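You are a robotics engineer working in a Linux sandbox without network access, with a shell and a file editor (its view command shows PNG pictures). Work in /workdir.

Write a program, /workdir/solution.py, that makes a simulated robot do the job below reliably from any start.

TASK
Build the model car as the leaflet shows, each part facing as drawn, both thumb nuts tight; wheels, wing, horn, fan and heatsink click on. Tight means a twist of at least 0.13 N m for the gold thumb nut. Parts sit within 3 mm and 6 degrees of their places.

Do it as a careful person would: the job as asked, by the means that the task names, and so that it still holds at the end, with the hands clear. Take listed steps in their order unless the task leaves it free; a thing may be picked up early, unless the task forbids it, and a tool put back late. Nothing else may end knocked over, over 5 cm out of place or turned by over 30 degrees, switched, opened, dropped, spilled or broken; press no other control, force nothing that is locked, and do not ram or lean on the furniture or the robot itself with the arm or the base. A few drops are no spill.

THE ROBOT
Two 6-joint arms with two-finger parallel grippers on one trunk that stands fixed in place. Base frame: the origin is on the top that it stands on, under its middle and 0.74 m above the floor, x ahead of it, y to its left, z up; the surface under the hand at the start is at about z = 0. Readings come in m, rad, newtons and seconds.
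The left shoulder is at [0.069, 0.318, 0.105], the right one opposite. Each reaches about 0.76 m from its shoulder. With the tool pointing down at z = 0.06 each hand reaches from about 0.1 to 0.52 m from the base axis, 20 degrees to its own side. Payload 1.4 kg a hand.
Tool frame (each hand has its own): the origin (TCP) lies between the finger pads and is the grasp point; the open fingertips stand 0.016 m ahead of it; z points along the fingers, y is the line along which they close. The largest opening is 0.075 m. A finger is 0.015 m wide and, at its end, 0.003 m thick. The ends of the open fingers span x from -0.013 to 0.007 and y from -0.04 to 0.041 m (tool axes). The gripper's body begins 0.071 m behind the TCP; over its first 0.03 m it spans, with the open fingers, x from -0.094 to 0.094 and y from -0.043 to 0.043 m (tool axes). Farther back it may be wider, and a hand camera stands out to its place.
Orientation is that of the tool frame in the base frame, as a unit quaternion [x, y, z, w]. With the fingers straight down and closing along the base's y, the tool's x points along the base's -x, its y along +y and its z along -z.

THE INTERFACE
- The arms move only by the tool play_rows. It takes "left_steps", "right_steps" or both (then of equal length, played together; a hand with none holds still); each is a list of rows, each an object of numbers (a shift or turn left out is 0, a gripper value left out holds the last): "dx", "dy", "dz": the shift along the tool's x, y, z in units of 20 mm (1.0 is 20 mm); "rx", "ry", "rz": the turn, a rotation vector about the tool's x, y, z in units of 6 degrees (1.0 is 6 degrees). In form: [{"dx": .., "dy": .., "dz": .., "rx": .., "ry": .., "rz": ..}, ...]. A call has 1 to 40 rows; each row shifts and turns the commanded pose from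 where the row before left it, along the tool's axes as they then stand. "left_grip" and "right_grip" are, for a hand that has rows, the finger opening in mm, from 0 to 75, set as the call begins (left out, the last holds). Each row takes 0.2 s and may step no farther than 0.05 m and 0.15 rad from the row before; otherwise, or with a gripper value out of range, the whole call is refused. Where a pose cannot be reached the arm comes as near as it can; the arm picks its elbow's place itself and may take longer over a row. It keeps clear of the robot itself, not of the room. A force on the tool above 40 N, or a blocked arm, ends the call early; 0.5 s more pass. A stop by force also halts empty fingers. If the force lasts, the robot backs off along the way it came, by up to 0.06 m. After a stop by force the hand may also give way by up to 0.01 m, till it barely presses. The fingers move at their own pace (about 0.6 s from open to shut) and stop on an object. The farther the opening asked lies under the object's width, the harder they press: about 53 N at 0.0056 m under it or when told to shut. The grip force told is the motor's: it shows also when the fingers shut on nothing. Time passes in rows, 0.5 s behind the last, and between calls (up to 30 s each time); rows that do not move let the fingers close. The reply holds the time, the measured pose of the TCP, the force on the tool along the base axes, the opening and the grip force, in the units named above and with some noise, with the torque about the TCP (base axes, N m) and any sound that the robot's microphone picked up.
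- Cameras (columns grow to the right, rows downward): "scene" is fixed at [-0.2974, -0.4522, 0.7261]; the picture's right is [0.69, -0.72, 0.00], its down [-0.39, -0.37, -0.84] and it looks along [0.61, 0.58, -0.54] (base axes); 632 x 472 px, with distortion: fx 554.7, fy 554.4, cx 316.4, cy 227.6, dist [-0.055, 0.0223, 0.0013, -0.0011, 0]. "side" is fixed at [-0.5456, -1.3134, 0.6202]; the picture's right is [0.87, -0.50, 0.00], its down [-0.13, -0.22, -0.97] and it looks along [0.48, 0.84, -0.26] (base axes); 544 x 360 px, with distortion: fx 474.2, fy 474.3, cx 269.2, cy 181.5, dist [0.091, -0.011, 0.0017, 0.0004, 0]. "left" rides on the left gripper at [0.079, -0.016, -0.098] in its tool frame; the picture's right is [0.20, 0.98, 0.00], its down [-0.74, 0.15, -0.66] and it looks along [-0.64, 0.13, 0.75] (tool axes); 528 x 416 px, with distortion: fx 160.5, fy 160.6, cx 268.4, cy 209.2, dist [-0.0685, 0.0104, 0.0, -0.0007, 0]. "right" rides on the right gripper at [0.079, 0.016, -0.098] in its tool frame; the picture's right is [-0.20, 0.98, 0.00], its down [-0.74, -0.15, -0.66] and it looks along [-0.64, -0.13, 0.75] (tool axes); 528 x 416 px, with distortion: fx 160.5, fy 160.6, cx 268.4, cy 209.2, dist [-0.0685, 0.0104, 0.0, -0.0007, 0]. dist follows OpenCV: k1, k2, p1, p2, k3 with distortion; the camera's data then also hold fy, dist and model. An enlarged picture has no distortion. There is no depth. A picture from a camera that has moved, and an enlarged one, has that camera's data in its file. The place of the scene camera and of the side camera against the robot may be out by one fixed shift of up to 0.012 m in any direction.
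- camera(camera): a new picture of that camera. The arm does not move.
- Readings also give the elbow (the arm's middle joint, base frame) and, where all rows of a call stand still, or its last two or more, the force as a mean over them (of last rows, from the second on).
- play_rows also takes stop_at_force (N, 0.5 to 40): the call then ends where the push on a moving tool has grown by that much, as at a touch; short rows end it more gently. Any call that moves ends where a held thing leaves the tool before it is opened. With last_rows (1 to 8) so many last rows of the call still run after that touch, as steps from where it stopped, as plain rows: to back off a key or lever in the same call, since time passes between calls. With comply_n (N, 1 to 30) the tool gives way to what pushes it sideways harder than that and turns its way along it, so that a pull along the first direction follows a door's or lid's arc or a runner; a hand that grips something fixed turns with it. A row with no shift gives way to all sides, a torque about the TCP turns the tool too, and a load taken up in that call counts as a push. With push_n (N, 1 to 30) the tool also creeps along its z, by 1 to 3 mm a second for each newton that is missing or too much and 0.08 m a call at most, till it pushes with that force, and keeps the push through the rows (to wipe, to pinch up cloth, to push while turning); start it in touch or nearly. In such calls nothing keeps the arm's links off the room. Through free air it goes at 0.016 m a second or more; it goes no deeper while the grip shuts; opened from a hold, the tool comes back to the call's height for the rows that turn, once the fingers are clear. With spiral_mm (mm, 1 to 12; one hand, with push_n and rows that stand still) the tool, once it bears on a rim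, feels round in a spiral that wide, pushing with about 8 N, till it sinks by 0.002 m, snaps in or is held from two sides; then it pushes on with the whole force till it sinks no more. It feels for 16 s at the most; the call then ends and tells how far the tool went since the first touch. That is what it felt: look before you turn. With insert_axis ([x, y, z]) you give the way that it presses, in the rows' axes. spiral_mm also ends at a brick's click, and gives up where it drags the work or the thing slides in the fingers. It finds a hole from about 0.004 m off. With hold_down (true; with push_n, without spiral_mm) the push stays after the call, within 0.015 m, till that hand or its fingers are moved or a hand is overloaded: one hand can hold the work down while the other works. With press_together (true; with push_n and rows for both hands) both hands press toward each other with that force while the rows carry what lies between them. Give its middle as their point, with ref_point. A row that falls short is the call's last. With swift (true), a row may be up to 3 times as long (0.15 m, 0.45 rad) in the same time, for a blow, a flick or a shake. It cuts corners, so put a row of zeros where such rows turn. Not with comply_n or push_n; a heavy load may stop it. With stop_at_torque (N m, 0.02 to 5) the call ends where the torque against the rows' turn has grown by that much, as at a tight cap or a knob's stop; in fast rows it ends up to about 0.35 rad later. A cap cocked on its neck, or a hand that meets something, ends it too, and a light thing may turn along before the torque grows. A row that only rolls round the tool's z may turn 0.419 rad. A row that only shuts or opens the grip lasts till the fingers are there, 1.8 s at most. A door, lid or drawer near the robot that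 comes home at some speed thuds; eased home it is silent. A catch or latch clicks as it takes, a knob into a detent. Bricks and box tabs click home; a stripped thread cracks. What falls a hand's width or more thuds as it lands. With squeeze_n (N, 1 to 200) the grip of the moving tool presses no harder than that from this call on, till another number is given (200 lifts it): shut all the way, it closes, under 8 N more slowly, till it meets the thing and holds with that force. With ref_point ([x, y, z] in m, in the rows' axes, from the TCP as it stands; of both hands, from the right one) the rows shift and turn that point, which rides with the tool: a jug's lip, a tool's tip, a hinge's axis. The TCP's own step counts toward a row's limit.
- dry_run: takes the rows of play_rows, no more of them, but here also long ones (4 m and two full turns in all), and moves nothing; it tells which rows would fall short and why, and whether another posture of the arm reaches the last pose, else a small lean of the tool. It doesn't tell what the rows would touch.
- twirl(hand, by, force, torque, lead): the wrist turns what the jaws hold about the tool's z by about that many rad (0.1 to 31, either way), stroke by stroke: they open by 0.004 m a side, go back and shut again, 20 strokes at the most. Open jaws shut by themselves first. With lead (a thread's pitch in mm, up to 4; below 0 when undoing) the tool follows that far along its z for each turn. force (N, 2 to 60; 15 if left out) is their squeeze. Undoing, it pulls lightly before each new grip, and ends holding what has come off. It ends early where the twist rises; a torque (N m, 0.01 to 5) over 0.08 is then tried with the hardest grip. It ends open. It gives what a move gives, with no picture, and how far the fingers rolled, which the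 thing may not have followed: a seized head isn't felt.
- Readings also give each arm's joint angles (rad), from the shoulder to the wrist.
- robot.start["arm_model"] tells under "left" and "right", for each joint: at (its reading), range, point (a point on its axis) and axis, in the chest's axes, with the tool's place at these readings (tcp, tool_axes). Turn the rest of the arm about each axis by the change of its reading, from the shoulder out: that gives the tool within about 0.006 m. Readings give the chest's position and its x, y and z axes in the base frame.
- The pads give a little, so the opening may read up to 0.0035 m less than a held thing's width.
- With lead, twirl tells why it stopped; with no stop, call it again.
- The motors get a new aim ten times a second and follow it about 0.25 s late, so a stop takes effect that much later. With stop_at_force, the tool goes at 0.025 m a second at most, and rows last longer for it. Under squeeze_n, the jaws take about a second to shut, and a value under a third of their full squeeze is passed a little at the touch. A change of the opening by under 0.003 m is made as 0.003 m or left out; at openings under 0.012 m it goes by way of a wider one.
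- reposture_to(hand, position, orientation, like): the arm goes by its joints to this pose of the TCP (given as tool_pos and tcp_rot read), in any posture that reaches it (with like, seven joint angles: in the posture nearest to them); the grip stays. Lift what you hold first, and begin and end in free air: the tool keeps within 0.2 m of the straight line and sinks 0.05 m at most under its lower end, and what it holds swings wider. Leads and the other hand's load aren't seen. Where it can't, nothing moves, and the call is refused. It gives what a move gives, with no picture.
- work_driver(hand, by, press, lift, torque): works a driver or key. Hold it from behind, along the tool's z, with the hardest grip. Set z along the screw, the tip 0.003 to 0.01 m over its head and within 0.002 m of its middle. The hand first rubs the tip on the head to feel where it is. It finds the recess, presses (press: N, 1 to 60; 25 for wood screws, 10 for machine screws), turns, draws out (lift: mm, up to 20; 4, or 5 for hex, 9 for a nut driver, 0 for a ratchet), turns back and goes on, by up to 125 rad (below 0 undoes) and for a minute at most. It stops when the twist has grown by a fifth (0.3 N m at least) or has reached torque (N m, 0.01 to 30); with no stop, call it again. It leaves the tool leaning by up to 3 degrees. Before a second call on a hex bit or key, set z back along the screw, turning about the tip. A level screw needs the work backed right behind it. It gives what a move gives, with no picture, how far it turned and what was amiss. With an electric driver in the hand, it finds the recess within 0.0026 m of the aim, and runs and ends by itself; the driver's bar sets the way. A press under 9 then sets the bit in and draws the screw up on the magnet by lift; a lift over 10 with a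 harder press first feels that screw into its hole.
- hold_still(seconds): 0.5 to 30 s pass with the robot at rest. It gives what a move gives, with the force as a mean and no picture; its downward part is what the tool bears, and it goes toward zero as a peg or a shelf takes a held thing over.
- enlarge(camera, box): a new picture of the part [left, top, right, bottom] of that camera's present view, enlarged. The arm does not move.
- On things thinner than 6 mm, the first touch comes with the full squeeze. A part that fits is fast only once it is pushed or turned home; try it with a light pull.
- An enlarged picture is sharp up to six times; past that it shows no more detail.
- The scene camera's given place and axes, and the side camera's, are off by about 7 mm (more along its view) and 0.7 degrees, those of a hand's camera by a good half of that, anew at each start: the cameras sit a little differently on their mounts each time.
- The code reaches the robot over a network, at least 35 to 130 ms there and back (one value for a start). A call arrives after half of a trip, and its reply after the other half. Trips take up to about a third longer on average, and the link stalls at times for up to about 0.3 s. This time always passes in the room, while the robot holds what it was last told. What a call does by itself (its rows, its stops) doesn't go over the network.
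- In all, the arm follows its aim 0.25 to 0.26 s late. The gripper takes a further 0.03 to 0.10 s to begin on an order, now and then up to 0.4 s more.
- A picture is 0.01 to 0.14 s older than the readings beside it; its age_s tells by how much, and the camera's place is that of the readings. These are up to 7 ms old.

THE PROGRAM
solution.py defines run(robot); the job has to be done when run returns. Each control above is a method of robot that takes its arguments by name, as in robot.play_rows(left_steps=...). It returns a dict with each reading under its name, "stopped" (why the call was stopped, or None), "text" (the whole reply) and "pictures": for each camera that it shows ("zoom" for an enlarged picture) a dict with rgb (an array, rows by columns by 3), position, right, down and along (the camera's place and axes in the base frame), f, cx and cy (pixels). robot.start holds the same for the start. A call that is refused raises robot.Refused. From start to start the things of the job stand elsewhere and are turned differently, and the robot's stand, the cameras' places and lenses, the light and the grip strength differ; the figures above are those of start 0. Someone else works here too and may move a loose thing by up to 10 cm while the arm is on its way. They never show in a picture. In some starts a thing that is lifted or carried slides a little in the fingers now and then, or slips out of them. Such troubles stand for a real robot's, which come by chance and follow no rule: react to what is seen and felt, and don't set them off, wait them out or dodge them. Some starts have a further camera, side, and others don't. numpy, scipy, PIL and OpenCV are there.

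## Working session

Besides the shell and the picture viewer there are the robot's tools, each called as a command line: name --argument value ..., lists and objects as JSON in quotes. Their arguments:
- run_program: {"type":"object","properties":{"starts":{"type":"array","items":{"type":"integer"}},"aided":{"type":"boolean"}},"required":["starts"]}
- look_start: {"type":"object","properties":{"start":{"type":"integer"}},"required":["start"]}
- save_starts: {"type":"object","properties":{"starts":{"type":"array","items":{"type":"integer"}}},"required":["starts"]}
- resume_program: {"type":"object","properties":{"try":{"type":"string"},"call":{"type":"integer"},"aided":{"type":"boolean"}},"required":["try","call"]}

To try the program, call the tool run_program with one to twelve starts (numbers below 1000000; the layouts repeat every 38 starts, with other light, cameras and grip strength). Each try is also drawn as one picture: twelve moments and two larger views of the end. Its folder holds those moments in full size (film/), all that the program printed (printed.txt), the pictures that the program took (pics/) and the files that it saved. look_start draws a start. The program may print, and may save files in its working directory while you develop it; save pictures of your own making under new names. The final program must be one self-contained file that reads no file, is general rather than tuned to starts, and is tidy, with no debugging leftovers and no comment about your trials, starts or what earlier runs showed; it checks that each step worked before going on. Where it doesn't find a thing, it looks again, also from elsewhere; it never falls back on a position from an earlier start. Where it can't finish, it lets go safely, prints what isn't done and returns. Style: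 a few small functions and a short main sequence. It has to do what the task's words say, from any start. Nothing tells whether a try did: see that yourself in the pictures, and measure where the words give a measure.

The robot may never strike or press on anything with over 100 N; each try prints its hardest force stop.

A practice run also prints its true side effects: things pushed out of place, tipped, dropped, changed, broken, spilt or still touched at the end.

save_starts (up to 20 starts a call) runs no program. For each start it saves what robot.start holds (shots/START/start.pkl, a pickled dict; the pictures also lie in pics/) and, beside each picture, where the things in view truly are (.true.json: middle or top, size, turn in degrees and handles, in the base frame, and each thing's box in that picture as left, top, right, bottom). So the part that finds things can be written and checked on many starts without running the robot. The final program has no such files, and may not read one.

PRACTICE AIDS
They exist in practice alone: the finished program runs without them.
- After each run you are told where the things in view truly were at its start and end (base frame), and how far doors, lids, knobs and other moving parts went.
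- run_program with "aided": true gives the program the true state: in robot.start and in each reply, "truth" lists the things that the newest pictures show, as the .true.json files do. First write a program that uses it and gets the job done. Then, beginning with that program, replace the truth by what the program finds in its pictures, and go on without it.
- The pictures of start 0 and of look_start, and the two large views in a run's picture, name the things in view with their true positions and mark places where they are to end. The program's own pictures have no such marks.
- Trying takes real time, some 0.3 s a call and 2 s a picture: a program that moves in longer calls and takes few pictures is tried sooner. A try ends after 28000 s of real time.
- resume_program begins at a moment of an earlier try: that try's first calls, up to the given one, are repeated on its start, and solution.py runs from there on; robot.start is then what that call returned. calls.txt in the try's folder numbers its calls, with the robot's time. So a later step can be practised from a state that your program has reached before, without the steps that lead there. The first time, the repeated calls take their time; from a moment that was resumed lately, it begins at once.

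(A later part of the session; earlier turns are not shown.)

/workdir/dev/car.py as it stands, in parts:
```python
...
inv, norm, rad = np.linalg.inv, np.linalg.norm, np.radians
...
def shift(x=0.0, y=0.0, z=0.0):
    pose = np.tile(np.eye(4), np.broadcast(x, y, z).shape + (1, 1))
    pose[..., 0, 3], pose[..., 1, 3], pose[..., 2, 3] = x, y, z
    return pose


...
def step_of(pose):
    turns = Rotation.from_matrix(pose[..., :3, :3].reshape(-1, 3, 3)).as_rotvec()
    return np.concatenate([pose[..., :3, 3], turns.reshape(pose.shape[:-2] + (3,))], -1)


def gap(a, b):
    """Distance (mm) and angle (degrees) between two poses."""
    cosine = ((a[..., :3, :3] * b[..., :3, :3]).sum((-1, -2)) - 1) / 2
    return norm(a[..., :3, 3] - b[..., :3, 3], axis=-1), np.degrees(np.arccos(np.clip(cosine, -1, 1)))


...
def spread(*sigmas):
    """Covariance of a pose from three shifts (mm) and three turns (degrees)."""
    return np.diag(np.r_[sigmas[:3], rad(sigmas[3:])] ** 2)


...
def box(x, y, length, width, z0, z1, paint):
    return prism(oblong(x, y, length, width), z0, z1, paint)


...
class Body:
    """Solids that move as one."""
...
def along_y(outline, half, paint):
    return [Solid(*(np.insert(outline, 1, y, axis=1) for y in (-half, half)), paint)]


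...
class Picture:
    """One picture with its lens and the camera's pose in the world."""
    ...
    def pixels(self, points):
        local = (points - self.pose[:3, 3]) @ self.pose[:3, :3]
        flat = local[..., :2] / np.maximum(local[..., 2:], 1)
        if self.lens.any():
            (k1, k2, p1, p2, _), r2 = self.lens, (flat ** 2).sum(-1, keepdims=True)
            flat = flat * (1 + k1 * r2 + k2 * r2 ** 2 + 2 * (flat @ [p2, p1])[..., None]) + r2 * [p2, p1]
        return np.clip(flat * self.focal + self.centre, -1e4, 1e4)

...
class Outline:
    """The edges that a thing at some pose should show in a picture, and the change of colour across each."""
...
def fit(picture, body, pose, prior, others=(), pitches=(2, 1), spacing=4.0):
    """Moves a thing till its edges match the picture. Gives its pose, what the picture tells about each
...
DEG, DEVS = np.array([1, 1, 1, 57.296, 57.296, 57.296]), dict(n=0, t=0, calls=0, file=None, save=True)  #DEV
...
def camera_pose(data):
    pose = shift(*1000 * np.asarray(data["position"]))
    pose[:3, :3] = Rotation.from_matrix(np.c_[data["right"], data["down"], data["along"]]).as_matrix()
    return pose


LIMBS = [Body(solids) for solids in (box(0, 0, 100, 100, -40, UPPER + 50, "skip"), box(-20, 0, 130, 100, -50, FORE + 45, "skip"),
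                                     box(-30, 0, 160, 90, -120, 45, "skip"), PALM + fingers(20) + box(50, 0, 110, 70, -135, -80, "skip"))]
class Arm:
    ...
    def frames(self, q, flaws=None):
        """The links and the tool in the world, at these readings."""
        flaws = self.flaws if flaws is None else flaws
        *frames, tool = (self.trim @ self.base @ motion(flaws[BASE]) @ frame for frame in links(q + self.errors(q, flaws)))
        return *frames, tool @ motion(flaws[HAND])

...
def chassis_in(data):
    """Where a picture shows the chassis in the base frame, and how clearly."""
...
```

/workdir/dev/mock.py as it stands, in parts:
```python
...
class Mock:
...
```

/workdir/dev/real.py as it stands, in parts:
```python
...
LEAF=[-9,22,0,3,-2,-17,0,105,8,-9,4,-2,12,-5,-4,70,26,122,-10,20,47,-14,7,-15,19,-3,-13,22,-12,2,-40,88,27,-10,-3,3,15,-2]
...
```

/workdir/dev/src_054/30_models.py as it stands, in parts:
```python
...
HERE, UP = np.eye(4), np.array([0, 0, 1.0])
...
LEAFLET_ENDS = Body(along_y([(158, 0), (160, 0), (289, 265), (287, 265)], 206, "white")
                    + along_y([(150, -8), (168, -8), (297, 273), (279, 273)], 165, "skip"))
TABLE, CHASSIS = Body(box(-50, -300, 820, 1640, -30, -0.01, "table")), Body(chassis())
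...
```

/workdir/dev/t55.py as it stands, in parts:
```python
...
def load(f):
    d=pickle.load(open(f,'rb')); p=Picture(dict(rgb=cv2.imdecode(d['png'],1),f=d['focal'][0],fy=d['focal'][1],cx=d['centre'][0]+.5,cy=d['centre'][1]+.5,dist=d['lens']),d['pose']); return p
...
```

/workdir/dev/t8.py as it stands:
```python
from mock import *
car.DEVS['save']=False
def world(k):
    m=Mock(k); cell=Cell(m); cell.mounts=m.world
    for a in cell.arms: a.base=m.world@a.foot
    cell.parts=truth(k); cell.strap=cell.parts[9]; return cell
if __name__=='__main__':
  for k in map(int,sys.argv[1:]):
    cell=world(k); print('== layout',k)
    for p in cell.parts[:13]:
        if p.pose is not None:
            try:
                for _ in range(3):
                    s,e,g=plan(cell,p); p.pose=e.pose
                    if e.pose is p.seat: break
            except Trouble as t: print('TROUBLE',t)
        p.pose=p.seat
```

```bash
cd /workdir; N=30 W=170 dev/at 054_start257 300 335;  N=30 W=170 dev/at 054_start257 425 495; N=14 W=170 dev/at 054_start257 795 819; cat dev/src/50_arm.py
```

```text
[301] look bumper [0.73 0.73 0.69] [-0.18 0.25 0.48 0.02 -0.02 -0.21] at [4.03 427.97 -1.13 -0.13 0.3 171.2 ]
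[308] gripped 42.0 of 49.7 opening 73.7 [-0.04 1.15 0.96]
[309] askew 0.61 [4.56 0.79 0.65 -0.3 0.12 13.17] 15.0
[310] in hand 0.72 [-0.08 0.03 0.09 -0.05 -0.07 0.11]
[312] slid? 0.58 0.59 [0.46 -0.12 -0.67 0.02 -0.03 -0.18]
[312] in hand 0.58 [0.49 -0.11 -0.72 0.02 -0.03 -0.19]
[316] crept 3 {} moved [-0.22 -1.03 -4.82] F [-0.9, 3.0, 3.3]
[320] plan servo left total 6.28 [-188.68 311.64] way [0. 0. 38.] width 40.0 tilt 36.0 skew 0.0 cost 2.19
[323] NOTE left stopped in row 35 (left hand): the force on the tool passed its limit at 40 N (the readings are from after the stop) F [1.1, -0.1, 0.5]
[323] TROUBLE the left arm was stopped on its way 
[323] plan servo left total 6.29 [-119.78 342.62] way [0. 0. 38.] width 40.0 tilt 36.0 skew 0.0 cost 2.19
[329] look servo [0.03 0.04 -0.03] [0.5 -13.13 2.68 -0.02 -0.09 -3.58] at [192.85 304.6 2.68 -0.12 -0.01 -152.2 ]
[329] TROUBLE the servo is not where it was 
[440] NOTE left stopped in row 14 (left hand): the force on the tool passed its limit at 40 N (the readings are from after the stop) F [0.6, 0.6, 0.2]
[460] peek 1.0 left [-188.71 183.19 71.87] servo 0.0 
[463] peek -1.0 left [-254.24 -102.7 75.62] servo 0.0 
[488] dislodge servo 7.68 inf None
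[488] plan servo left total 10.73 [-26.82 302.35] way [0. 0. 38.] width 43.0 tilt 36.0 skew -30.0 cost 10.99
[493] look servo [0.1 0.09 -0.03] [-2.52 -2.55 -5.28 0.62 0.33 0.45] at [204.3 331.47 -5.28 0.73 -0.37 -108.95]
[493] TROUBLE the servo is not where it was 
[798] dislodge servo 8.65 inf None
[798] plan servo left total 10.58 [-114.81 -394.75] way [0. 0. 38.] width 43.0 tilt 39.0 skew -15.0 cost 9.46
[803] look servo [0.26 0.26 0.15] [-4.12 0.51 -2.32 0.49 -0.08 -0.8 ] at [204.53 339.07 -2.32 0.28 -0.51 -105.43]
[804] ease [-4.11 0.42 0.48]
[807] ease [-6.27 0.88 5.93]
[810] ease [-6.95 2.88 12.15]
[810] TROUBLE something is in the way of the left hand 
[810] dislodge servo 9.1 inf None
[810] plan servo left total 10.13 [-185.89 145.34] way [0. 0. 38.] width 43.0 tilt 42.0 skew -15.0 cost 9.67
[815] look servo [0.2 0.2 0.09] [1.44 1.63 -1.41 0.45 0.11 -0.3 ] at [205.71 337.26 -1.41 0.41 -0.34 -105.73]
[816] ease [-5.27 2.35 6.16]
[819] ease [-9.49 4.92 11.21]
[819] TROUBLE something is in the way of the left hand 
[819] dislodge servo 9.32 inf None
# ---------------------------------------------------------------- the arms

FINGER = [(16, -1, 7, -0.2, 2.9), (-7.2, -24.5, 6, 0.3, 7.1), (-55.6, -69, 7.8, 3.9, 25.3)]  # z, x from, x to, y from, y to
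PALM = box(-44, 0, 104, 118, -86, -56, "skip") + rod(-44, 0, 32, -185, -86, "skip")
WRIST_BALLS = np.array([(-65, 0, 0, 46), (0, 0, -20, 42), (-40, 0, -60, 46), (0, 0, -74, 48)])
FORE_BALLS = np.array([(0, 0, 0, 55), (-35, 0, 45, 55), (-25, 0, 100, 48), (-15, 0, 150, 45), (-8, 0, 200, 45)])
UPPER_BALLS = np.array([(0, 0, 150, 45), (0, 0, 210, 48)])
HOME = np.array([0, -0.6, 1.3, 1.15, 0, 0])
FLAWS = np.r_[25, 20, 10, rad([0.6, 1, 1.5]), 1.5, 1, 2.5, rad([0.5] * 3), rad([0.7, 0.7, 4, 0.8, 2.5]), rad([0.3, 0.2, 0.3, 0.3])]
BASE, HAND, OFFSETS, SAGGING = slice(0, 6), slice(6, 12), slice(12, 17), slice(17, 21)
STIFFNESS = np.array([80, 80, 80, 10, 10, 10])  # N m/rad
DRAG = np.array([2, 6, 4.5, 5, 3.5, 3]) / 1000  # how far friction keeps each joint behind its command
SAG, PLAY, JITTER = rad([0.45, 0.05, 0.3, -0.4]), rad(0.12), spread(0.3, 0.3, 0.3, 0.08, 0.08, 0.08)


def fingers(opening, paint="skip"):
    rings = [np.array([(x0, y0, z), (x1, y0, z), (x1, y1, z), (x0, y1, z)]) + (0, opening / 2, 0) for z, x0, x1, y0, y1 in FINGER]
    return [Solid(a * (1, side, 1), b * (1, side, 1), paint) for a, b in zip(rings, rings[1:]) for side in (1, -1)]


def hand_balls():
    """Balls that fill the hand: x, y, z, radius, and how each follows the opening."""
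    balls = []
    for z in 14.4, 10, 4, -3, -12, -23, -36, -50:
        x0, x1, y0, y1 = (np.interp(-z, -np.array(FINGER)[:, 0], np.array(FINGER)[:, k]) for k in range(1, 5))
        radius = (y1 - y0) / 2
        for x in np.linspace(x0 + radius, x1 - radius, 2 + int((x1 - x0) / (3 * radius + 3))):
            balls += [(x, side * (y0 + radius), z, radius + 0.03 * (14 - z), side / 2) for side in (1, -1)]
    balls += [(x, y, -74, 18, 0) for x in (-83, -57, -32, -7) for y in (-32, 0, 32)]
    balls += [(-44, 0, z, 35, 0) for z in (-105, -140)] + [(83, 0, -103, 22, 0), (50, 0, -118, 19, 0), (15, 0, -118, 19, 0)]
    return np.array(balls)


HAND_BALLS = hand_balls()


def hand_at(opening, balls=HAND_BALLS):
    return balls[:, :3] + np.multiply.outer(opening, np.outer(balls[:, 4], (0, 1, 0)))


def camera_pose(data):
    pose = shift(*1000 * np.asarray(data["position"]))
    pose[:3, :3] = Rotation.from_matrix(np.c_[data["right"], data["down"], data["along"]]).as_matrix()
    return pose


LIMBS = [Body(solids) for solids in (box(0, 0, 100, 100, -40, UPPER + 50, "skip"), box(-20, 0, 130, 100, -50, FORE + 45, "skip"),
                                     box(-30, 0, 160, 90, -120, 45, "skip"), PALM + fingers(20) + box(50, 0, 110, 70, -135, -80, "skip"))]


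class Arm:
    """One arm. Its readings are off, so it keeps a model of its flaws that it learns from pictures of the chassis."""

    def __init__(self, robot, name):
        self.robot, self.name, self.sign = robot, name, np.array([-1, 1, 1, 1, -1, -1] if name == "left" else [1] * 6)
        axes = 1000 * (np.array(robot.start["arm_model"][name]["point"]) + robot.start["chest position"])
        self.foot = self.base = shift(*axes[0, :2], axes[1, 2])
        self.trim, self.holding, self.snapped, self.held, self.felt = HERE, None, False, 0.0, None
        self.q, self.slack, self.load, self.grasp, self.shunned = np.zeros(6), 0.0, None, None, []
        self.take(robot.start)
        self.command, self.opening = self.reading, self.width
        self.mount = inv(self.foot @ self.reading) @ camera_pose(robot.start["pictures"][name])
        self.lens = {key: value for key, value in robot.start["pictures"][name].items()}
        self.flaws, self.doubt, self.sightings = np.zeros(len(FLAWS)), np.diag(FLAWS ** 2), []
        self.belief = self.flaws, inv(self.doubt)
        self.balls = HAND_BALLS.copy()
        self.balls[-3:, 1] = self.mount[1, 3] * np.array([1, 0.6, 0.3])

    def take(self, reply):
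        """Takes over the readings of a reply."""
        angles = (np.array(reply[self.name + "_joint angles"])[[0, 1, 3, 4, 5, 6]] - [0, 0, 0, 0, np.pi / 2, 0]) * self.sign
        self.reading = links(angles)[3]
        self.reading[:3, 3] = 1000 * np.array(reply[self.name + "_tool_pos"]) - self.foot[:3, 3]
        q = solve(self.reading)
        q = q if np.abs(q - angles).max() < 0.004 else angles
        self.slack, self.q = np.clip(self.slack - (q[0] - self.q[0]), -PLAY, PLAY), q
        self.reply, self.width = reply, 1000 * reply[self.name + "_width"]
        for sound in re.findall(r"\b(snap|pop)\b", reply.get("text", "")):
            self.snapped = sound == "snap"

    # ---- where things truly are

    @staticmethod
    def errors(q, flaws):
        """True joint angles less their readings: fixed offsets, and the sag under the arm's weight."""
        upper, fore, wrist, tool = links(q)
        elbow, heel, hand = (norm(frame[..., :2, 3], axis=-1) for frame in (fore, wrist @ shift(z=-WRIST), tool @ shift(-44, 0, -90)))
        loads = np.stack([(hand + 0.8 * heel + 0.8 * elbow) / 1000, (hand + 0.8 * heel - 1.8 * elbow) / 500, (hand - heel) / 150,
                          np.sin(q[..., 4])], -1)
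        return np.r_[0, flaws[OFFSETS]] + loads * (SAG + flaws[SAGGING]) @ np.eye(4, 6, 1)

    def frames(self, q, flaws=None):
        """The links and the tool in the world, at these readings."""
        flaws = self.flaws if flaws is None else flaws
        *frames, tool = (self.trim @ self.base @ motion(flaws[BASE]) @ frame for frame in links(q + self.errors(q, flaws)))
        return *frames, tool @ motion(flaws[HAND])

    def joints(self, tool, margin=0.01):
        """The readings at which the tool is truly at these poses; NaN where it can't get."""
        true = solve(inv(self.trim @ self.base @ motion(self.flaws[BASE])) @ tool @ inv(motion(self.flaws[HAND])))
        q = true - self.errors(true - np.r_[0, self.flaws[OFFSETS]], self.flaws)
        return np.where(((q > LOWEST + margin) & (q < HIGHEST - margin)).all(-1, keepdims=True), q, np.nan)

    def nearest(self, tool):
        """The readings that bring the tool to a pose or, if that is just out of reach, close to it."""
        q = self.joints(tool, -0.25)
        if not np.isnan(q[0]):
            found = least_squares(lambda q: step_of(inv(tool) @ self.frames(q)[3]) * (1, 1, 1, 50, 50, 50),
                                  np.clip(q, LOWEST + 0.011, HIGHEST - 0.011), bounds=(LOWEST + 0.01, HIGHEST - 0.01), max_nfev=8)
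            if norm(found.fun) < 6:
                return found.x
        raise Trouble(f"the {self.name} arm can't reach that far")

    @property
    def posture(self):
        return self.q + [self.slack, 0, 0, 0, 0, 0]

    @property
    def tool(self):
        return self.frames(self.posture)[3]

    def sensitivity(self, q):
        """How each flaw moves the camera, in the world's axes."""
        back = inv(self.frames(q)[3])
        return np.stack([step_of(self.frames(q, self.flaws + 1e-4 * probe)[3] @ back) / 1e-4 for probe in np.eye(len(FLAWS))], -1)

    def camera_doubt(self):
        slopes, to_world = self.sensitivity(self.posture), adjoint(self.tool @ self.mount)
        return slopes @ self.doubt @ slopes.T + to_world @ JITTER @ to_world.T

    def learn(self, camera, told):
        """Adds where a picture shows the camera to be, and fits the flaws to all such pictures."""
        self.trim, to_world = HERE, adjoint(camera)
        self.sightings.append((self.posture, camera, inv(inv(told + 1e-9 * np.eye(6)) + to_world @ JITTER @ to_world.T)))
        postures, cameras, trusts = (np.array(column) for column in zip(*self.sightings))
        slopes, (believed, trust) = self.sensitivity(postures), self.belief
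        for round_ in range(4):
            misses = step_of(cameras @ inv(self.frames(postures)[3] @ self.mount))
            weights = trusts / (1 + np.einsum("ni,nij,nj->n", misses, trusts, misses) / 12 * (round_ > 0))[:, None, None]
            weighted = slopes.swapaxes(1, 2) @ weights
            self.doubt = inv((weighted @ slopes).sum(0) + trust)
            self.flaws = self.flaws + self.doubt @ (np.einsum("nij,nj->i", weighted, misses) - trust @ (self.flaws - believed))
        self.trim = camera @ inv(self.tool @ self.mount)

    def allow_for_play(self, times=1):
        """Sums up the pictures so far, and allows that the chassis has since shifted on its stand."""
        into_base = adjoint(inv(self.base))
        self.doubt[BASE, BASE] += times ** 2 * into_base @ spread(0.7, 1.2, 0, 0, 0, 0.25) @ into_base.T
        self.belief, self.sightings = (self.flaws, inv(self.doubt)), []

    def room(self, q, scene, opening, load=np.zeros((0, 3))):
        """How far each ball of the hand, of its load (points in the tool's frame) and of the arm stays from a scene."""
        upper, fore, wrist, tool = self.frames(q)
        groups = [(tool, hand_at(opening, self.balls), self.balls[:, 3]), (tool, load, np.full(load.shape[-2], 0.5))]
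        groups += [(frame, balls[:, :3], balls[:, 3]) for frame, balls in ((wrist, WRIST_BALLS), (fore, FORE_BALLS), (upper, UPPER_BALLS))]
        centres = np.concatenate([carry(frame, points) for frame, points, _ in groups], -2)
        radii, held = np.concatenate([radii for _, _, radii in groups]), len(self.balls) + load.shape[-2]
        room = clearance(scene, centres, radii)
        local = carry(inv(upper), centres[..., :held, :])
        local[..., 2] -= np.clip(local[..., 2], 0, UPPER)
        room[..., :held] = np.minimum(room[..., :held], norm(local, axis=-1) - radii[:held] - np.select([radii[:held] < 15, radii[:held] == 22], [56, 53], 44))
        return room

    def cargo(self):
        return carry(inv(self.grasp), self.load.skin) if self.load else np.zeros((0, 3))

    def bulk(self):
        """The arm where it rests while the other one works."""
        return zip(LIMBS, self.frames(HOME if self.holding is None else self.holding))

    def hand(self):
        """What the hand hides from its own camera."""
        return Body(fingers(self.width) + PALM), self.tool

    # ---- moving

    def rows(self, poses):
        steps = step_of(inv(np.r_[[self.command], poses[:-1]]) @ poses) / np.repeat([20, rad(6)], 3)
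        return {self.name + "_steps": [dict(zip(("dx", "dy", "dz", "rx", "ry", "rz"), map(float, step))) for step in steps]}

    def allows(self, tool):
        """Whether the robot's own guard lets the hand come to a pose."""
        q = self.joints(tool)
        above = np.r_[q[0], HOME[1:]]
        postures = np.r_[np.linspace(self.q, above, 9)[1:], np.linspace(above, q, 9)[1:]]
        return "last pose" not in self.robot.dry_run(**self.rows(links(postures)[3]))["text"]

    def play(self, postures, grip=None, **options):
        """Plays rows through these readings. Tells whether they all ran."""
        poses = links(np.array(postures))[3] if len(postures) else self.command[None]
        poses = np.concatenate([straight(last, pose, 48, 8.4) for last, pose in zip([self.command, *poses], poses)])
        if grip is not None:
            self.opening = options[self.name + "_grip"] = float(np.clip(grip, 0, 75))
        for chunk in np.array_split(poses, 1 + (len(poses) - 1) // 40):
            before = self.q  #DEV
            try:
                self.take(self.robot.play_rows(**self.rows(chunk), **options))
            except self.robot.Refused as refusal:
                raise Trouble(refusal) from refusal
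            self.command = chunk[-1]
            note_reply(self, options, before, chunk)  #DEV
            halted = self.reply["stopped"] or "out of reach" in self.reply["text"]
            if halted:
                self.command = self.reading
            if self.load and self.width < self.held / 2:
                part, self.load = self.load, None
                part.lose(self.tool[:3, 3])
                raise Trouble(f"the {part.name} has slipped out of the fingers")
            if halted:
                return False
        return True

    def through(self, corners):
        """Postures, a row apart, that lead by the joints from the command through these corners."""
        postures, last = [], solve(self.command)
        for corner in corners:
            samples = links(np.linspace(last, corner, 11))[3]
            far, turned = gap(samples[:-1], samples[1:])
            count = 1 + int(10 * max(far.max() / 32, turned.max() / 7.5))
            postures += [*np.linspace(last, corner, count + 1)[1:], corner]
            last = corner
        return postures

    def swing(self, corners, grip=None):
        self.trim = HERE
        if not self.play(self.through(corners)[:-1], grip):
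            raise Trouble(f"the {self.name} arm was stopped on its way")
        self.restate(self.command)

    def loaded(self, q, spot, force):
        """The command at which the soft joints, held at a posture, press a spot of the tool's frame with just that force.
        The force is slanted where it would be too much for the wrist."""
        points = carry(self.frames(q + np.eye(7, 6, -1) / 1000)[3], [spot])[:, 0]
        yields = (points[1:] - points[0]) / STIFFNESS[:, None]
        excess = yields[3] @ force - np.clip(yields[3] @ force, -0.15, 0.15)
        return np.clip(q + yields @ (force - excess * yields[3] / (yields[3] @ yields[3])), LOWEST + 0.01, HIGHEST - 0.01)

    def bear(self, point, force):
        return self.play(self.through([self.loaded(self.q, carry(inv(self.tool), [point])[0], force)]))

    def restate(self, command):
        """Gives a pose close by outright: rows only add to the last command, and a push or a stop shifts that."""
        pose = self.foot @ command
        try:
            self.take(self.robot.reposture_to(hand=self.name, position=list(pose[:3, 3] / 1000), like=self.reply[self.name + "_joint angles"],
                                              orientation=list(Rotation.from_matrix(pose[:3, :3]).as_quat())))
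            self.command = command
        except self.robot.Refused as refusal:
            log("  REFUSED", refusal)  #DEV
            self.command = self.reading

    def line(self, goal, pace):
        tools = straight(self.tool, goal, pace, 4)
        return np.array([self.nearest(tool) if np.isnan(q[0]) else q for tool, q in zip(tools, self.joints(tools))])

    def slide(self, goal, pace=10.0, **options):
        postures = self.line(goal, pace)
        return self.play(postures + DRAG * np.clip((postures[-1] - self.q) / 0.004, -1, 1), **options)

    def settle(self, goal, within=0.5, tries=8, free=(0, 0, 1)):
        """Nudges the command till the joints' friction has let the tool come to a pose; along one way it may be further off."""
        for _ in range(tries):
            miss = (self.tool - goal)[:3, 3]
            note_settle(self, goal)  #DEV
            if norm(miss - 0.6 * (miss @ free) * np.array(free)) < within and gap(self.tool, goal)[1] < 0.6 + within:
                return
            target = self.line(goal, 100)[-1]
            if not self.play([target + 0.7 * (solve(self.command) - target) + 0.7 * np.clip(target - self.posture, -0.02, 0.02)]):
                return

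    def ease(self, goal, pace=9.0):
        """Goes to a pose by stages, so that the hand doesn't stray, nor press on if something is in its way."""
        for tool in straight(self.tool, goal, pace, 4):
            self.slide(tool, 4.5)
            if gap(self.tool, tool)[0] > 3.5: log("    ease", (self.tool - tool)[:3, 3])  #DEV
            if gap(self.tool, tool)[0] > max(13 if self.load else 9, (norm(self.reading[:2, 3]) / 177) ** 2):
                raise Trouble(f"something is in the way of the {self.name} hand")
            self.settle(tool, 1.2, 2, (0, 0, 0))

    def grip(self, opening, **options):
        self.play([], opening, **options)

    # ---- seeing

    def picture(self, point=None, radius=None):
        """A picture from the hand; with a point, an enlarged one of the ball round it."""
        camera = self.tool @ self.mount
        if point is None:
            return Picture(self.robot.camera(camera=self.name)["pictures"][self.name], camera)
        wide = Picture(self.lens, camera)
        corners = wide.pixels(point + radius * unit(np.array(list(itertools.product((-1, 0, 1), repeat=3)))))
        zoom = np.clip((wide.size / (np.ptp(corners, axis=0) + 1)).min(), 1.1, 5)
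        corner = np.clip((corners.min(0) + corners.max(0) - wide.size / zoom) / 2, 0, wide.size - wide.size / zoom)
        frame = [int(value) for value in np.r_[corner, corner + wide.size / zoom]]
        return Picture(self.robot.enlarge(camera=self.name, box=frame)["pictures"]["zoom"], camera)

    def find_fingers(self):
        """Corrects the camera's place on the hand by where it sees the open fingers."""
        picture, body = self.picture(carry(self.tool, [(0, 0, -4)])[0], 42), Body(fingers(self.width, "black"))
        backdrop = (Body(box(0, 0, 2000, 2000, 200, 210, "table")), self.tool)
        guesses = [fit(picture, body, self.tool @ shift(*offset), spread(5, 5, 5, 0.03, 0.03, 0.03), [backdrop], (4, 2))[0]
                   for offset in np.r_[5 * np.eye(3), -5 * np.eye(3)]]
        pose, _, share = max((fit(picture, body, guess, spread(2, 2, 2, 0.2, 0.2, 0.2), [backdrop], (1, 1)) for guess in guesses),
                             key=lambda result: result[2])
        log("fingers", self.name, share, step_of(inv(self.tool) @ pose) * DEG); show("fingers", picture, body, pose, [backdrop])  #DEV
        if share > 0.4:
            self.mount = inv(pose) @ picture.pose
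        return share > 0.4
```

```bash
cd /workdir/runs/054_start257; grep -n "leaflet\|servo" log.txt | cut -c1-190 | head -12; ls v*servo*.jpg | head -40 | tr '\n' ' '; sed -n 1,58p ../../dev/src/30_models.py | grep -n -A4 "ROOM\|LEAFLET\|ROD_RACK"; python3 /workdir/dev/mont.py /tmp/a.png 4 0.9 v001_leaflet.jpg $(ls v*look_servo*.jpg | head -7)
```

```text
2:[5 t13 c4] leaflet scene [ 0.81 -4.82] 0.31
26:[58 t93 c17]   suspect dark [-300.41 -480.23    8.  ] [('servo', 0.0), ('motor', 0.0), ('battery', 0.0), ('fan', 0.0), ('bumper', 0.0)] 
27:[59 t93 c20]   suspect dark [-151.81 -141.91    8.  ] [('servo', 0.0), ('motor', 0.15), ('battery', 0.0), ('fan', 0.0), ('bumper', 0.03)] [-151.91 -178.08   -0.07   -0.05   -0.07 -101.99]
28:[60 t93 c22]   suspect dark [-147.86 -428.26    8.  ] [('servo', 0.0), ('motor', 0.0), ('battery', 0.0), ('fan', 0.0), ('bumper', 0.0)] [-151.93 -417.67    0.05    0.04    0.03 -173.98]
29:[61 t93 c25]   suspect dark [ -96.37 -339.73    8.  ] [('servo', 0.0), ('motor', 0.05), ('battery', 0.0), ('fan', 0.0), ('bumper', 0.06)] [-111.51 -372.02   -0.39    0.01   -0.03  161.31]
33:[64 t93 c28] view right 243 0.14 1499 ['servo', 'receiver', 'speed controller', 'motor', 'battery', 'fan', 'horn', 'bumper', 'thumb nut', 'thumb nut', 'wing']
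40:[76 t121 c35]   suspect dark [-45.27 146.66   8.  ] [('servo', 0.0), ('motor', 0.0), ('battery', 0.0), ('fan', 0.0), ('bumper', 0.1)] [-17.72 138.35   0.87   0.09   0.13  88.52]
41:[77 t121 c37]   suspect dark [  2.12 188.85   8.  ] [('servo', 0.0), ('motor', 0.06), ('battery', 0.0), ('fan', 0.0), ('bumper', 0.07)] [-13.02 148.45   0.9   -0.06   0.13  56.98]
42:[78 t121 c40]   suspect dark [-131.91  208.41    8.  ] [('servo', 0.0), ('motor', 0.0), ('battery', 0.0), ('fan', 0.0), ('bumper', 0.0)] [-117.61  240.73   -0.1    -0.06   -0.03 -106.99]
43:[79 t121 c41]   suspect dark [-300.17  161.59    8.  ] [('servo', 0.0), ('motor', 0.05), ('battery', 0.0), ('fan', 0.0), ('bumper', 0.0)] [-310.78  158.19   -0.07   -0.05    0.01  -42.31]
44:[80 t121 c44]   suspect dark [-152.07  401.14    8.  ] [('servo', 0.0), ('motor', 0.0), ('battery', 0.0), ('fan', 0.0), ('bumper', 0.08)] [-167.19  364.59    0.34   -0.05   -0.     98.9 ]
45:[81 t121 c46]   suspect dark [-101.78  449.37    8.  ] [('servo', 0.0), ('motor', 0.0), ('battery', 0.0), ('fan', 0.0), ('bumper', 0.0)] 
v016_dark_servo_0.00.jpg v035_dark_servo_0.00.jpg v044_dark_servo_0.00.jpg v062_red_servo_0.46.jpg v168_look_servo.jpg v170_red_servo_0.00.jpg v171_red_servo_0.00.jpg v172_red_servo_0.00.jpg v173_red_servo_0.00.jpg v174_dark_servo_0.00.jpg v175_dark_servo_0.00.jpg v177_red_servo_0.10.jpg v178_dark_servo_0.00.jpg v179_dark_servo_0.00.jpg v180_dark_servo_0.12.jpg v182_dark_servo_0.00.jpg v183_dark_servo_0.00.jpg v184_dark_servo_0.00.jpg v185_dark_servo_0.00.jpg v186_dark_servo_0.00.jpg v188_red_servo_0.17.jpg v189_dark_servo_0.23.jpg v190_dark_servo_0.00.jpg v191_dark_servo_0.00.jpg v193_dark_servo_0.00.jpg v194_dark_servo_0.00.jpg v196_dark_servo_0.00.jpg v198_red_servo_0.15.jpg v199_dark_servo_0.00.jpg v200_dark_servo_0.00.jpg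 v201_dark_servo_0.15.jpg v202_dark_servo_0.00.jpg v203_dark_servo_0.00.jpg v204_dark_servo_0.00.jpg v205_dark_servo_0.00.jpg v206_dark_servo_0.00.jpg v207_dark_servo_0.00.jpg v209_dark_servo_0.00.jpg v211_dark_servo_0.00.jpg v212_dark_servo_0.00.jpg 48:LEAFLET = Body(along_y([(156, 0), (353, 0), (353, 267), (287, 267)], 212, "any"))
49:LEAFLET_ENDS = Body(along_y([(158, 0), (160, 0), (289, 265), (287, 265)], 206, "white")
50-                    + along_y([(150, -8), (168, -8), (297, 273), (279, 273)], 165, "skip"))
51-TABLE, CHASSIS = Body(box(-50, -300, 820, 1640, -30, -0.01, "table")), Body(chassis())
52:RACKS, ROOM, UNDER_DECK = Body(racks()), Body(surroundings()), Body(prism(PLATE, -100, 100, "skip"))
53:ROD_RACK = Body(box(85, 310, 60, 150, 0, 5, "wood") + [solid for y in (260, 310, 360) for solid in rod(85, y, 8, 5, 22, "wood")])
54-
55-
56-REMEDIES = {"": "poke poke redo", "click": "redo redo poke", "poke": "poke poke redo", "pinch": "pinch pinch pinch redo", "thread": "screw"}
57-
```

View /tmp/a.png

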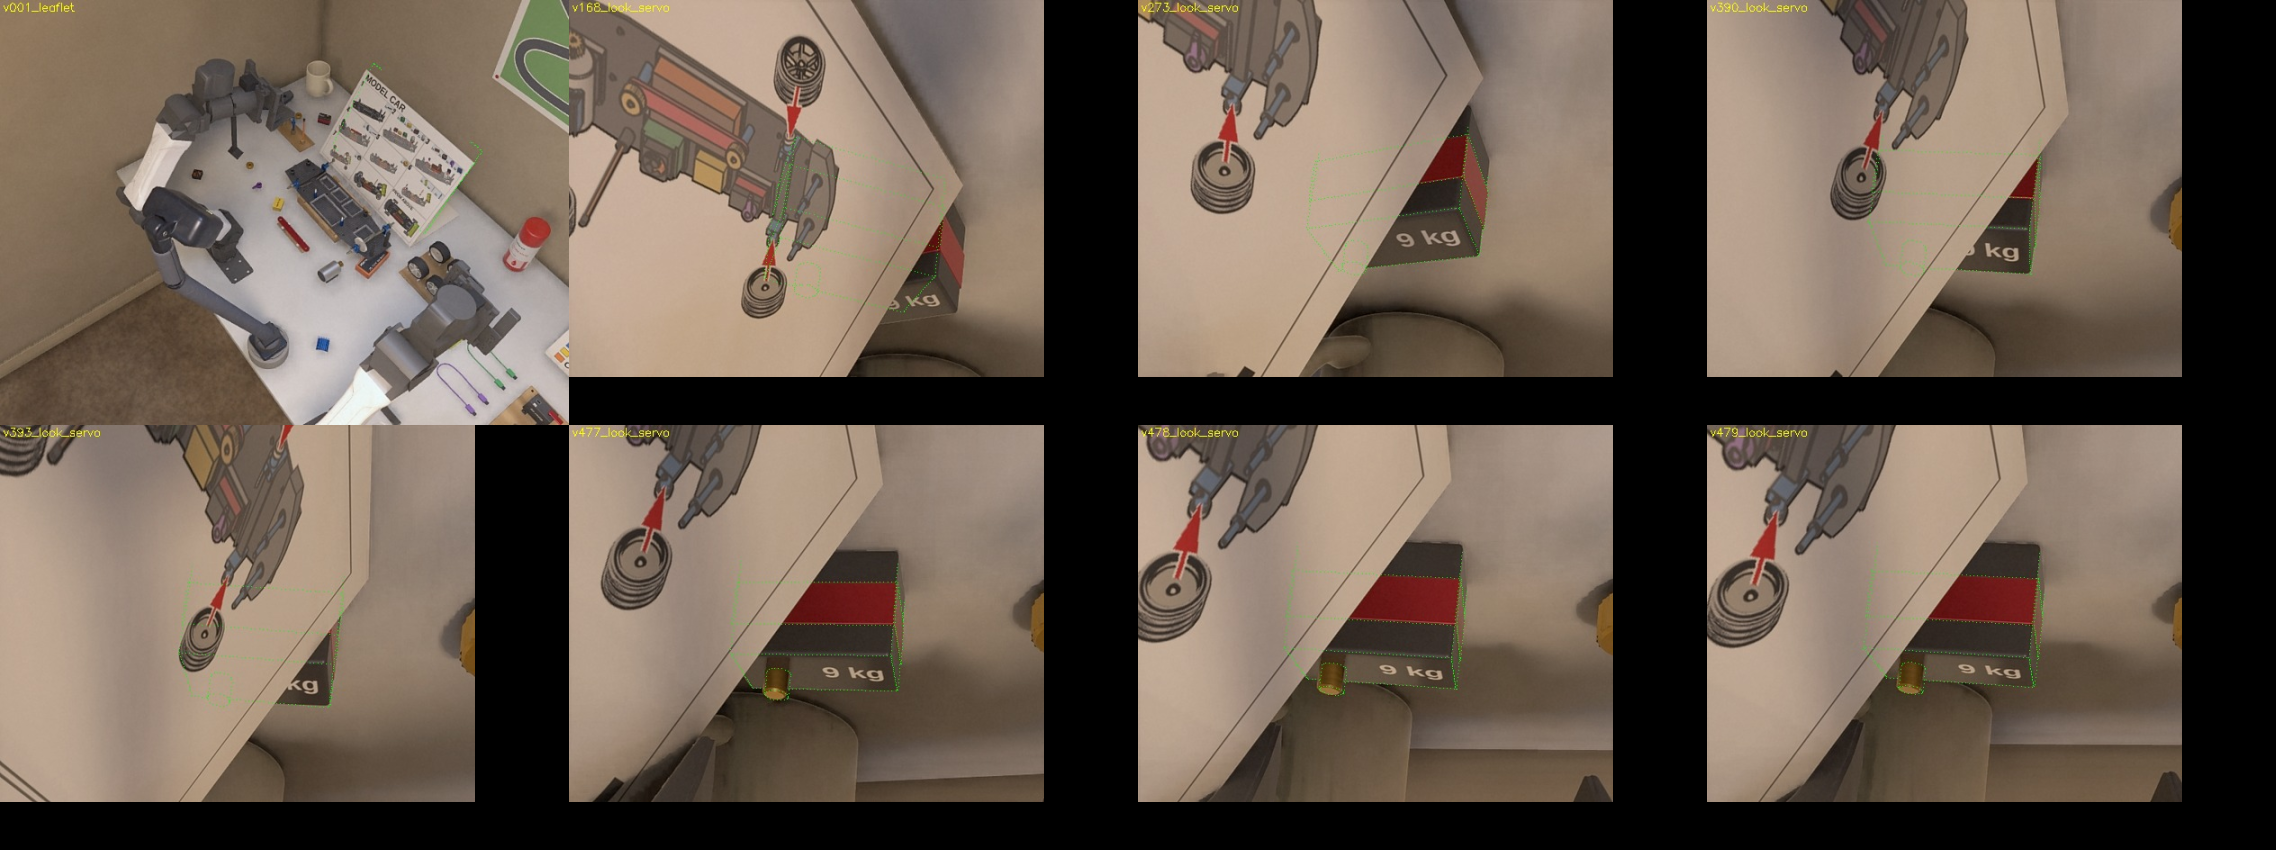

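```bash
cd /workdir/runs/054_start257; head -25 log.txt | cut -c1-170 | grep -v "sight"; grep -n "^LEAF" -A3 ../../dev/real.py; cat ../../dev/t57.py; python3 - <<'E'
import cv2
im=cv2.imread('v001_leaflet.jpg'); cv2.imwrite('/tmp/a.png',cv2.resize(im[40:300,280:560],None,fx=4,fy=4,interpolation=cv2.INTER_CUBIC))
E
```

```text
[4 t13 c3] chassis 0.67 [397.12 237.15   1.59   0.2   -0.17   0.3 ]
[5 t13 c4] leaflet scene [ 0.81 -4.82] 0.31
[8 t17 c4] fingers left 0.47 [-3.01  2.16  1.18 -0.39 -0.22 -0.39]
[27 t47 c8] mounts [389.67 230.17   0.     0.     0.     0.3 ]
[27 t47 c8] flaws left [-0.45  7.04 -0.39  0.16 -1.09  0.68 -0.76 -0.07 -0.06 -0.22  0.16  0.04  0.2  -0.04 -1.87  1.77  0.61  0.17  0.29  0.36 -0.09]
[32 t57 c9] fingers right 0.48 [-5.82  0.85 -0.87 -0.14  0.03  0.13]
[51 t88 c13] mounts [387.42 230.78   0.     0.     0.     0.3 ]
[51 t88 c13] flaws right [-1.72 -1.26  0.74 -0.03 -0.9   0.46 -0.77  0.23  0.18  0.23  0.   -0.06  0.43  0.18 -0.99  0.69 -0.31 -0.03  0.02 -0.   -0.05]
[55 t93 c14]   suspect orange [ -52.29 -214.99    8.  ] [('battery', 0.5), ('fan', 0.02)] [ -26.62 -198.78   -0.41   -0.11   -0.04  101.25]
[56 t93 c14]   suspect purple [ -86.77 -507.82    8.  ] [('horn', 0.01)] [ -80.41 -512.2    -0.48   -0.01    0.03   -0.91]
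[57 t93 c15]   suspect blue [-278.38 -300.25    8.  ] [('heatsink', 0.78)] [-277.69 -300.8     0.28    0.08    0.01   41.96]
4:LEAF=[-9,22,0,3,-2,-17,0,105,8,-9,4,-2,12,-5,-4,70,26,122,-10,20,47,-14,7,-15,19,-3,-13,22,-12,2,-40,88,27,-10,-3,3,15,-2]
5-def real(k):
6-    cell=world(k); f=f'/tmp/lay{k}.pkl'
7-    if not os.path.exists(f):
from mock import *
import sys,json,glob
def sheet(y0,y1,paint,t=0): return along_x_(y0,y1,paint,t)
def slab(y0,y1,paint,more=0):
    return [Solid(*(np.array([(158-more,y,-more),(160+more,y,-more),(289+more,y,265+more),(287-more,y,265+more)],float) for y in (y0,y1)),paint)]
SHEET=Body(slab(-206,206,'white')+slab(-165,165,'skip',8)+box(403,0,100,2400,0,900,'deck'))
SHEET=Body(slab(-206,206,'white')+slab(-165,165,'skip',8)); WALL=Body(box(403,0,100,2400,0,900,'deck'))
ims=[]
for k in range(int(sys.argv[1]),int(sys.argv[2])):
    m=Mock(k); d=m.start['pictures']['scene']
    share,pose=chassis_in(d)
    p=Picture(d,inv(pose)@camera_pose(d))
    ot=[(TABLE,HERE),(CHASSIS,HERE),(WALL,HERE)]+[e for a in m.arms.values() for e in zip(LIMBS,a.frames(a.q))]
    res2=[fit(p,SHEET,shift(0,y),spread(4,25,4,.4,.4,.6),ot,(3,2,1),2) for y in range(-100,201,20)]
    q2,_,s2=max(res2,key=lambda f:f[2])
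    print(k,'%.2f y %.0f'%(s2,q2[1,3]),'next %.2f'%max(f[2] for f in res2 if abs(f[0][1,3]-q2[1,3])>25),len(Outline(p,SHEET,q2,ot,2).pixels),flush=True)
    im=cv2.resize(np.ascontiguousarray(d['rgb'][...,::-1]),None,fx=2,fy=2)
    row=[]
    for c,b in ((265,420,50),Body(ROOM.solids[3:5])),((292,-422,100),Body(ROOM.solids[5:6])):
        for u in Outline(p,b,HERE,[],3).pixels: cv2.circle(im,tuple((2*u+.5).round().astype(int)),0,(0,255,0))
        u=(2*p.pixels(np.array(c,float))).astype(int)+300; row.append((255*(np.pad(im,((300,300),(300,300),(0,0)))[max(0,u[1]-75):,max(0,u[0]-60):][:150,:120]/255)**.7).astype(np.uint8))
    row=[r if r.shape==(150,120,3) else np.zeros((150,120,3),np.uint8) for r in row]
    row=np.concatenate(row,1); cv2.putText(row,str(k),(3,14),0,.5,(0,255,255),1); ims.append(row)
cv2.imwrite(f'/tmp/l{sys.argv[1]}.png',np.concatenate([np.concatenate(ims[i:i+5],1) for i in range(0,len(ims),5)]))
```

View /tmp/a.png

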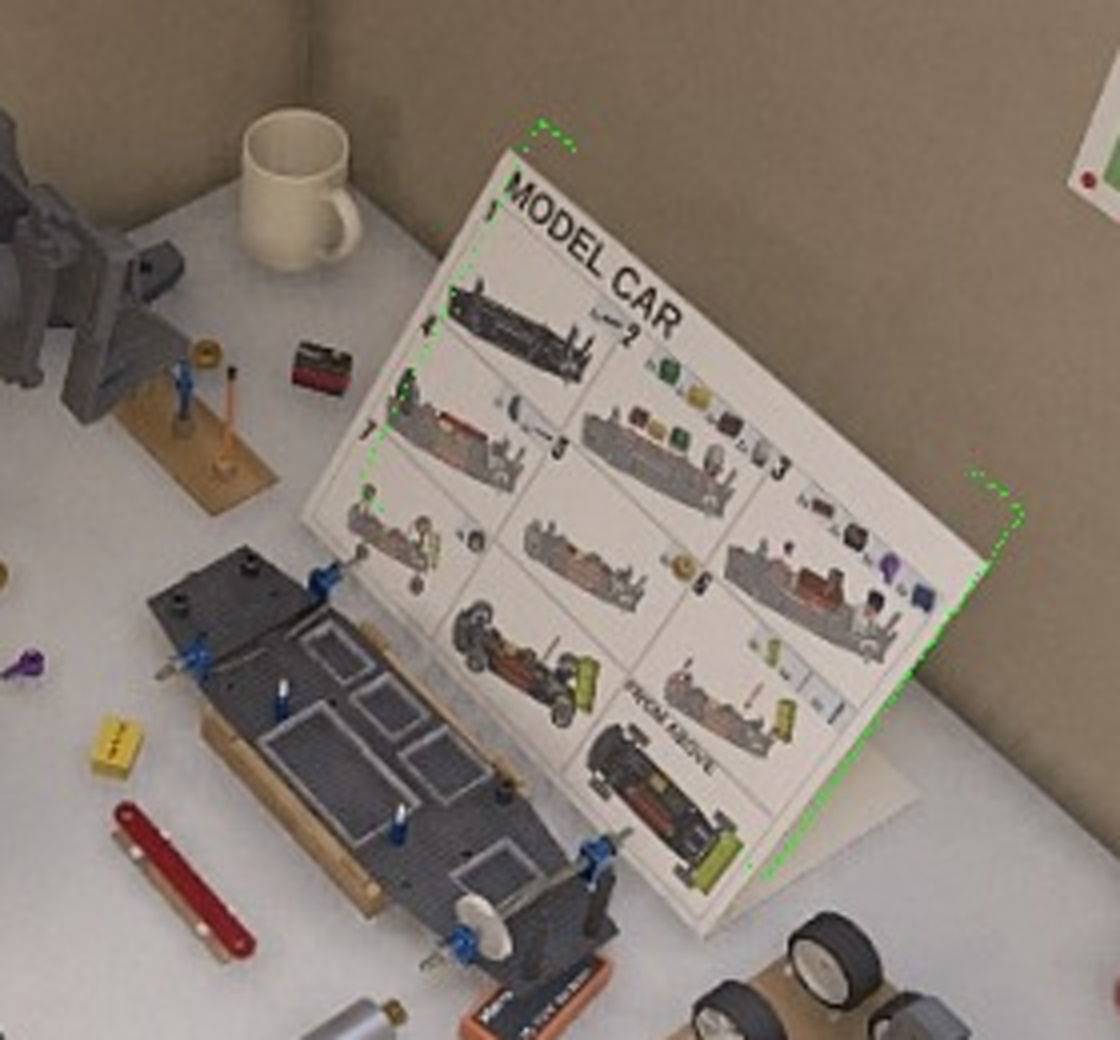

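```bash
cd /workdir/dev; export OMP_NUM_THREADS=1; cat > t60.py <<'E'
from mock import *
import sys
WALL=Body(box(403,0,100,2400,0,900,'deck'))
for k in range(int(sys.argv[1]),int(sys.argv[2])):
    m=Mock(k); d=m.start['pictures']['scene']
    share,pose=chassis_in(d)
    p=Picture(d,inv(pose)@camera_pose(d))
    ot=[(TABLE,HERE),(CHASSIS,HERE),(WALL,HERE)]+[e for a in m.arms.values() for e in zip(LIMBS,a.frames(a.q))]
    res=[fit(p,LEAFLET_ENDS,shift(x,y),spread(25,25,2,.3,.3,3),ot,(3,2,1),2) for y in range(-60,141,20) for x in (-60,-30,0,30)]
    q,_,s=max(res,key=lambda f:f[2])
    print(k,'%.2f'%s,(step_of(q)*DEG).round(1),'next %.2f'%max(f[2] for f in res if gap(f[0],q)[0]>25),len(Outline(p,LEAFLET_ENDS,q,ot,2).pixels),flush=True)
E
(python3 t60.py 0 19 > /tmp/o1 2>&1 & python3 t60.py 19 38 > /tmp/o2 2>&1; wait); cat /tmp/o1 /tmp/o2 | sed 's/  */ /g'; ls /workdir/shots | tr '\n' ' '; sed -n 1,47p src/30_models.py | grep -n -B1 -A8 "def surroundings"
```

```text
0 0.76 [-2.4 -9.3 2.8 0.8 0.8 0.4] next 0.45 237
1 0.79 [ 5.4 34.7 1.3 0.4 0.9 -4.5] next 0.37 113
2 0.79 [-21.8 43.5 0.7 -0.1 -0.5 -9.6] next 0.70 86
3 0.86 [-34.5 79.9 -2.2 -1.1 -0.6 -17.5] next 0.82 63
4 0.74 [ 7.5 -1. 3.6 1.3 0.1 -1.4] next 0.64 179
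5 0.92 [ -5.6 -17.4 4. -0.2 -0.1 -1.6] next 0.37 178
6 0.76 [ 4.4 -1.1 1.8 0.8 0.3 0.7] next 0.70 151
7 0.89 [-29. 139.5 -0. 0.3 0.4 -8.3] next 0.75 68
8 0.96 [29.9 27.1 -0.4 0.2 0.1 -6. ] next 0.81 163
9 0.77 [ 1.2 -10.8 3.9 1.2 0.2 1. ] next 0.69 219
10 0.96 [21.6 20.7 -0.8 0.1 0.1 -5.5] next 0.82 100
11 0.80 [10.6 -3.3 3.7 1.3 0.1 -1.2] next 0.68 205
12 0.98 [19.3 5.7 -0. -0.1 0. 3.2] next 0.84 157
13 0.97 [24.1 8.7 -0.3 0.1 0.1 -2.5] next 0.80 152
14 0.84 [14.6 -2.3 1.4 1.2 0.8 0.8] next 0.73 182
15 0.90 [-33.5 56.3 -1.7 -0. 0.2 -3.9] next 0.86 66
16 0.86 [-49.6 9.5 -1.1 0. 0. 0.1] next 0.47 63
17 0.79 [-20.9 121.1 2.2 1.3 0.7 -2.5] next 0.73 210
18 0.83 [ -1.3 -20.5 -0. 0.6 0.9 3.9] next 0.83 86
19 0.81 [-6.5 17.2 4.3 1.4 0.2 -1.5] next 0.70 168
20 0.85 [-5.6 47. 1.8 1.1 0.6 0.8] next 0.73 196
21 0.75 [ 18. -11.6 2.2 1.3 0.2 1.1] next 0.62 152
22 0.80 [-2.7 7. 1.7 1.4 1.1 1.4] next 0.75 204
23 0.82 [-45. 40.6 -0.4 0.3 0.4 -11.8] next 0.47 66
24 0.74 [-0.9 22.1 4.5 1.3 0.3 -1.5] next 0.68 98
25 0.84 [-1.7 -2.8 4.5 0.7 0.6 0.6] next 0.76 228
26 0.94 [22.7 -5.4 -0. 0. 0. -0.3] next 0.76 159
27 0.97 [ 9.5 32.9 0.3 0.2 0.2 -8.3] next 0.49 152
28 0.87 [20.4 -2. -0.2 0.1 0. -3.1] next 0.71 135
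29 0.73 [-49.2 -7.7 2. 1.1 0.9 -0.9] next 0.42 238
30 0.82 [-32.3 26.6 -1.1 -0.6 -0.3 -10.8] next 0.79 82
31 0.88 [-43. 105.7 -0.1 0.3 0.3 -7.6] next 0.51 66
32 0.78 [14.6 31.6 2.6 1.3 1.3 -0.9] next 0.74 242
33 0.79 [-27.1 -26.7 0.7 0.6 0.3 1.2] next 0.78 63
34 0.78 [ 8.6 -5.1 5.3 1.2 0.1 1.5] next 0.67 207
35 0.76 [-90.4 8.2 1.2 0.5 0.1 -11.8] next 0.67 92
36 0.86 [-9.3 47.9 -0.8 0.1 0.2 -8. ] next 0.76 62
37 0.70 [16.3 -2.8 2.5 1.2 0.4 -2. ] next 0.69 207
0 1 10 11 12 13 14 15 16 17 18 19 2 20 21 22 23 24 25 26 27 28 29 3 30 31 32 33 34 35 36 37 38 39 4 5 6 7 8 9 36-
37:def surroundings():
38-    """Room that the hands keep out of: the walls, the mug, the can, and the neighbouring job."""
39-    return (box(403, 0, 100, 2400, 0, 900, "any") + box(0, 560, 1400, 100, 0, 900, "any")
40-            + rod(265, 420, 42, 0, 102, "any") + box(265, 365, 40, 45, 10, 92, "any") + rod(292, -422, 36, 0, 205, "any")
41-            + box(-20, -600, 200, 160, 0, 12, "any") + box(-10, -850, 230, 380, 0, 90, "any") + box(240, -850, 240, 440, 0, 330, "any"))
42-
43-
44-def along_y(outline, half, paint):
45-    return [Solid(*(np.insert(outline, 1, y, axis=1) for y in (-half, half)), paint)]
```

```bash
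cd /workdir/dev; export OMP_NUM_THREADS=1; cat > t61.py <<'E'
from mock import *
import sys
from real import LEAF
WALL=Body(box(403,0,100,2400,0,900,'deck'))
SHEET=Body(along_y([(158, 0), (160, 0), (289, 265), (287, 265)], 206, "white"))
ims=[]
for k in range(int(sys.argv[1]),int(sys.argv[2])):
    m=Mock(k); d=m.start['pictures']['scene']
    share,pose=chassis_in(d)
    p=Picture(d,inv(pose)@camera_pose(d))
    ot=[(TABLE,HERE),(CHASSIS,HERE),(WALL,HERE)]+[e for a in m.arms.values() for e in zip(LIMBS,a.frames(a.q))]
    im=cv2.resize(np.ascontiguousarray(d['rgb'][...,::-1]),None,fx=1.5,fy=1.5)
    for u in Outline(p,SHEET,shift(0,LEAF[k]),[],3).pixels: cv2.circle(im,tuple((1.5*u+.25).round().astype(int)),0,(0,255,0))
    u=(1.5*p.pixels(np.array((220,LEAF[k],130.),float))).astype(int)+400
    im=(255*(np.pad(im,((400,400),(400,400),(0,0)))[u[1]-190:,u[0]-190:][:380,:380]/255)**.7).astype(np.uint8)
    cv2.putText(im,str(k),(3,14),0,.5,(0,255,255),1); ims.append(im)
ims+=[0*ims[0]]*(-len(ims)%5)
cv2.imwrite(f'/tmp/l{sys.argv[1]}.png',np.concatenate([np.concatenate(ims[i:i+5],1) for i in range(0,len(ims),5)]))
E
(python3 t61.py 0 20 & python3 t61.py 20 38; wait); python3 -c "
import json;d=json.load(open('/workdir/shots/29/pics/000_scene.true.json'));print([t.get('name') for t in (d if isinstance(d,list) else d.get('things'))])" 2>&1 | cut -c1-600
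```

```text
['car motor', 'steering servo', 'yellow receiver', 'green speed controller', 'hardcase battery', 'battery strap', 'front bumper', 'body post', 'body post', 'aerial tube', 'motor heatsink', 'steering horn', 'cooling fan', 'gold thumb nut', 'gold thumb nut', 'rear wing']
```

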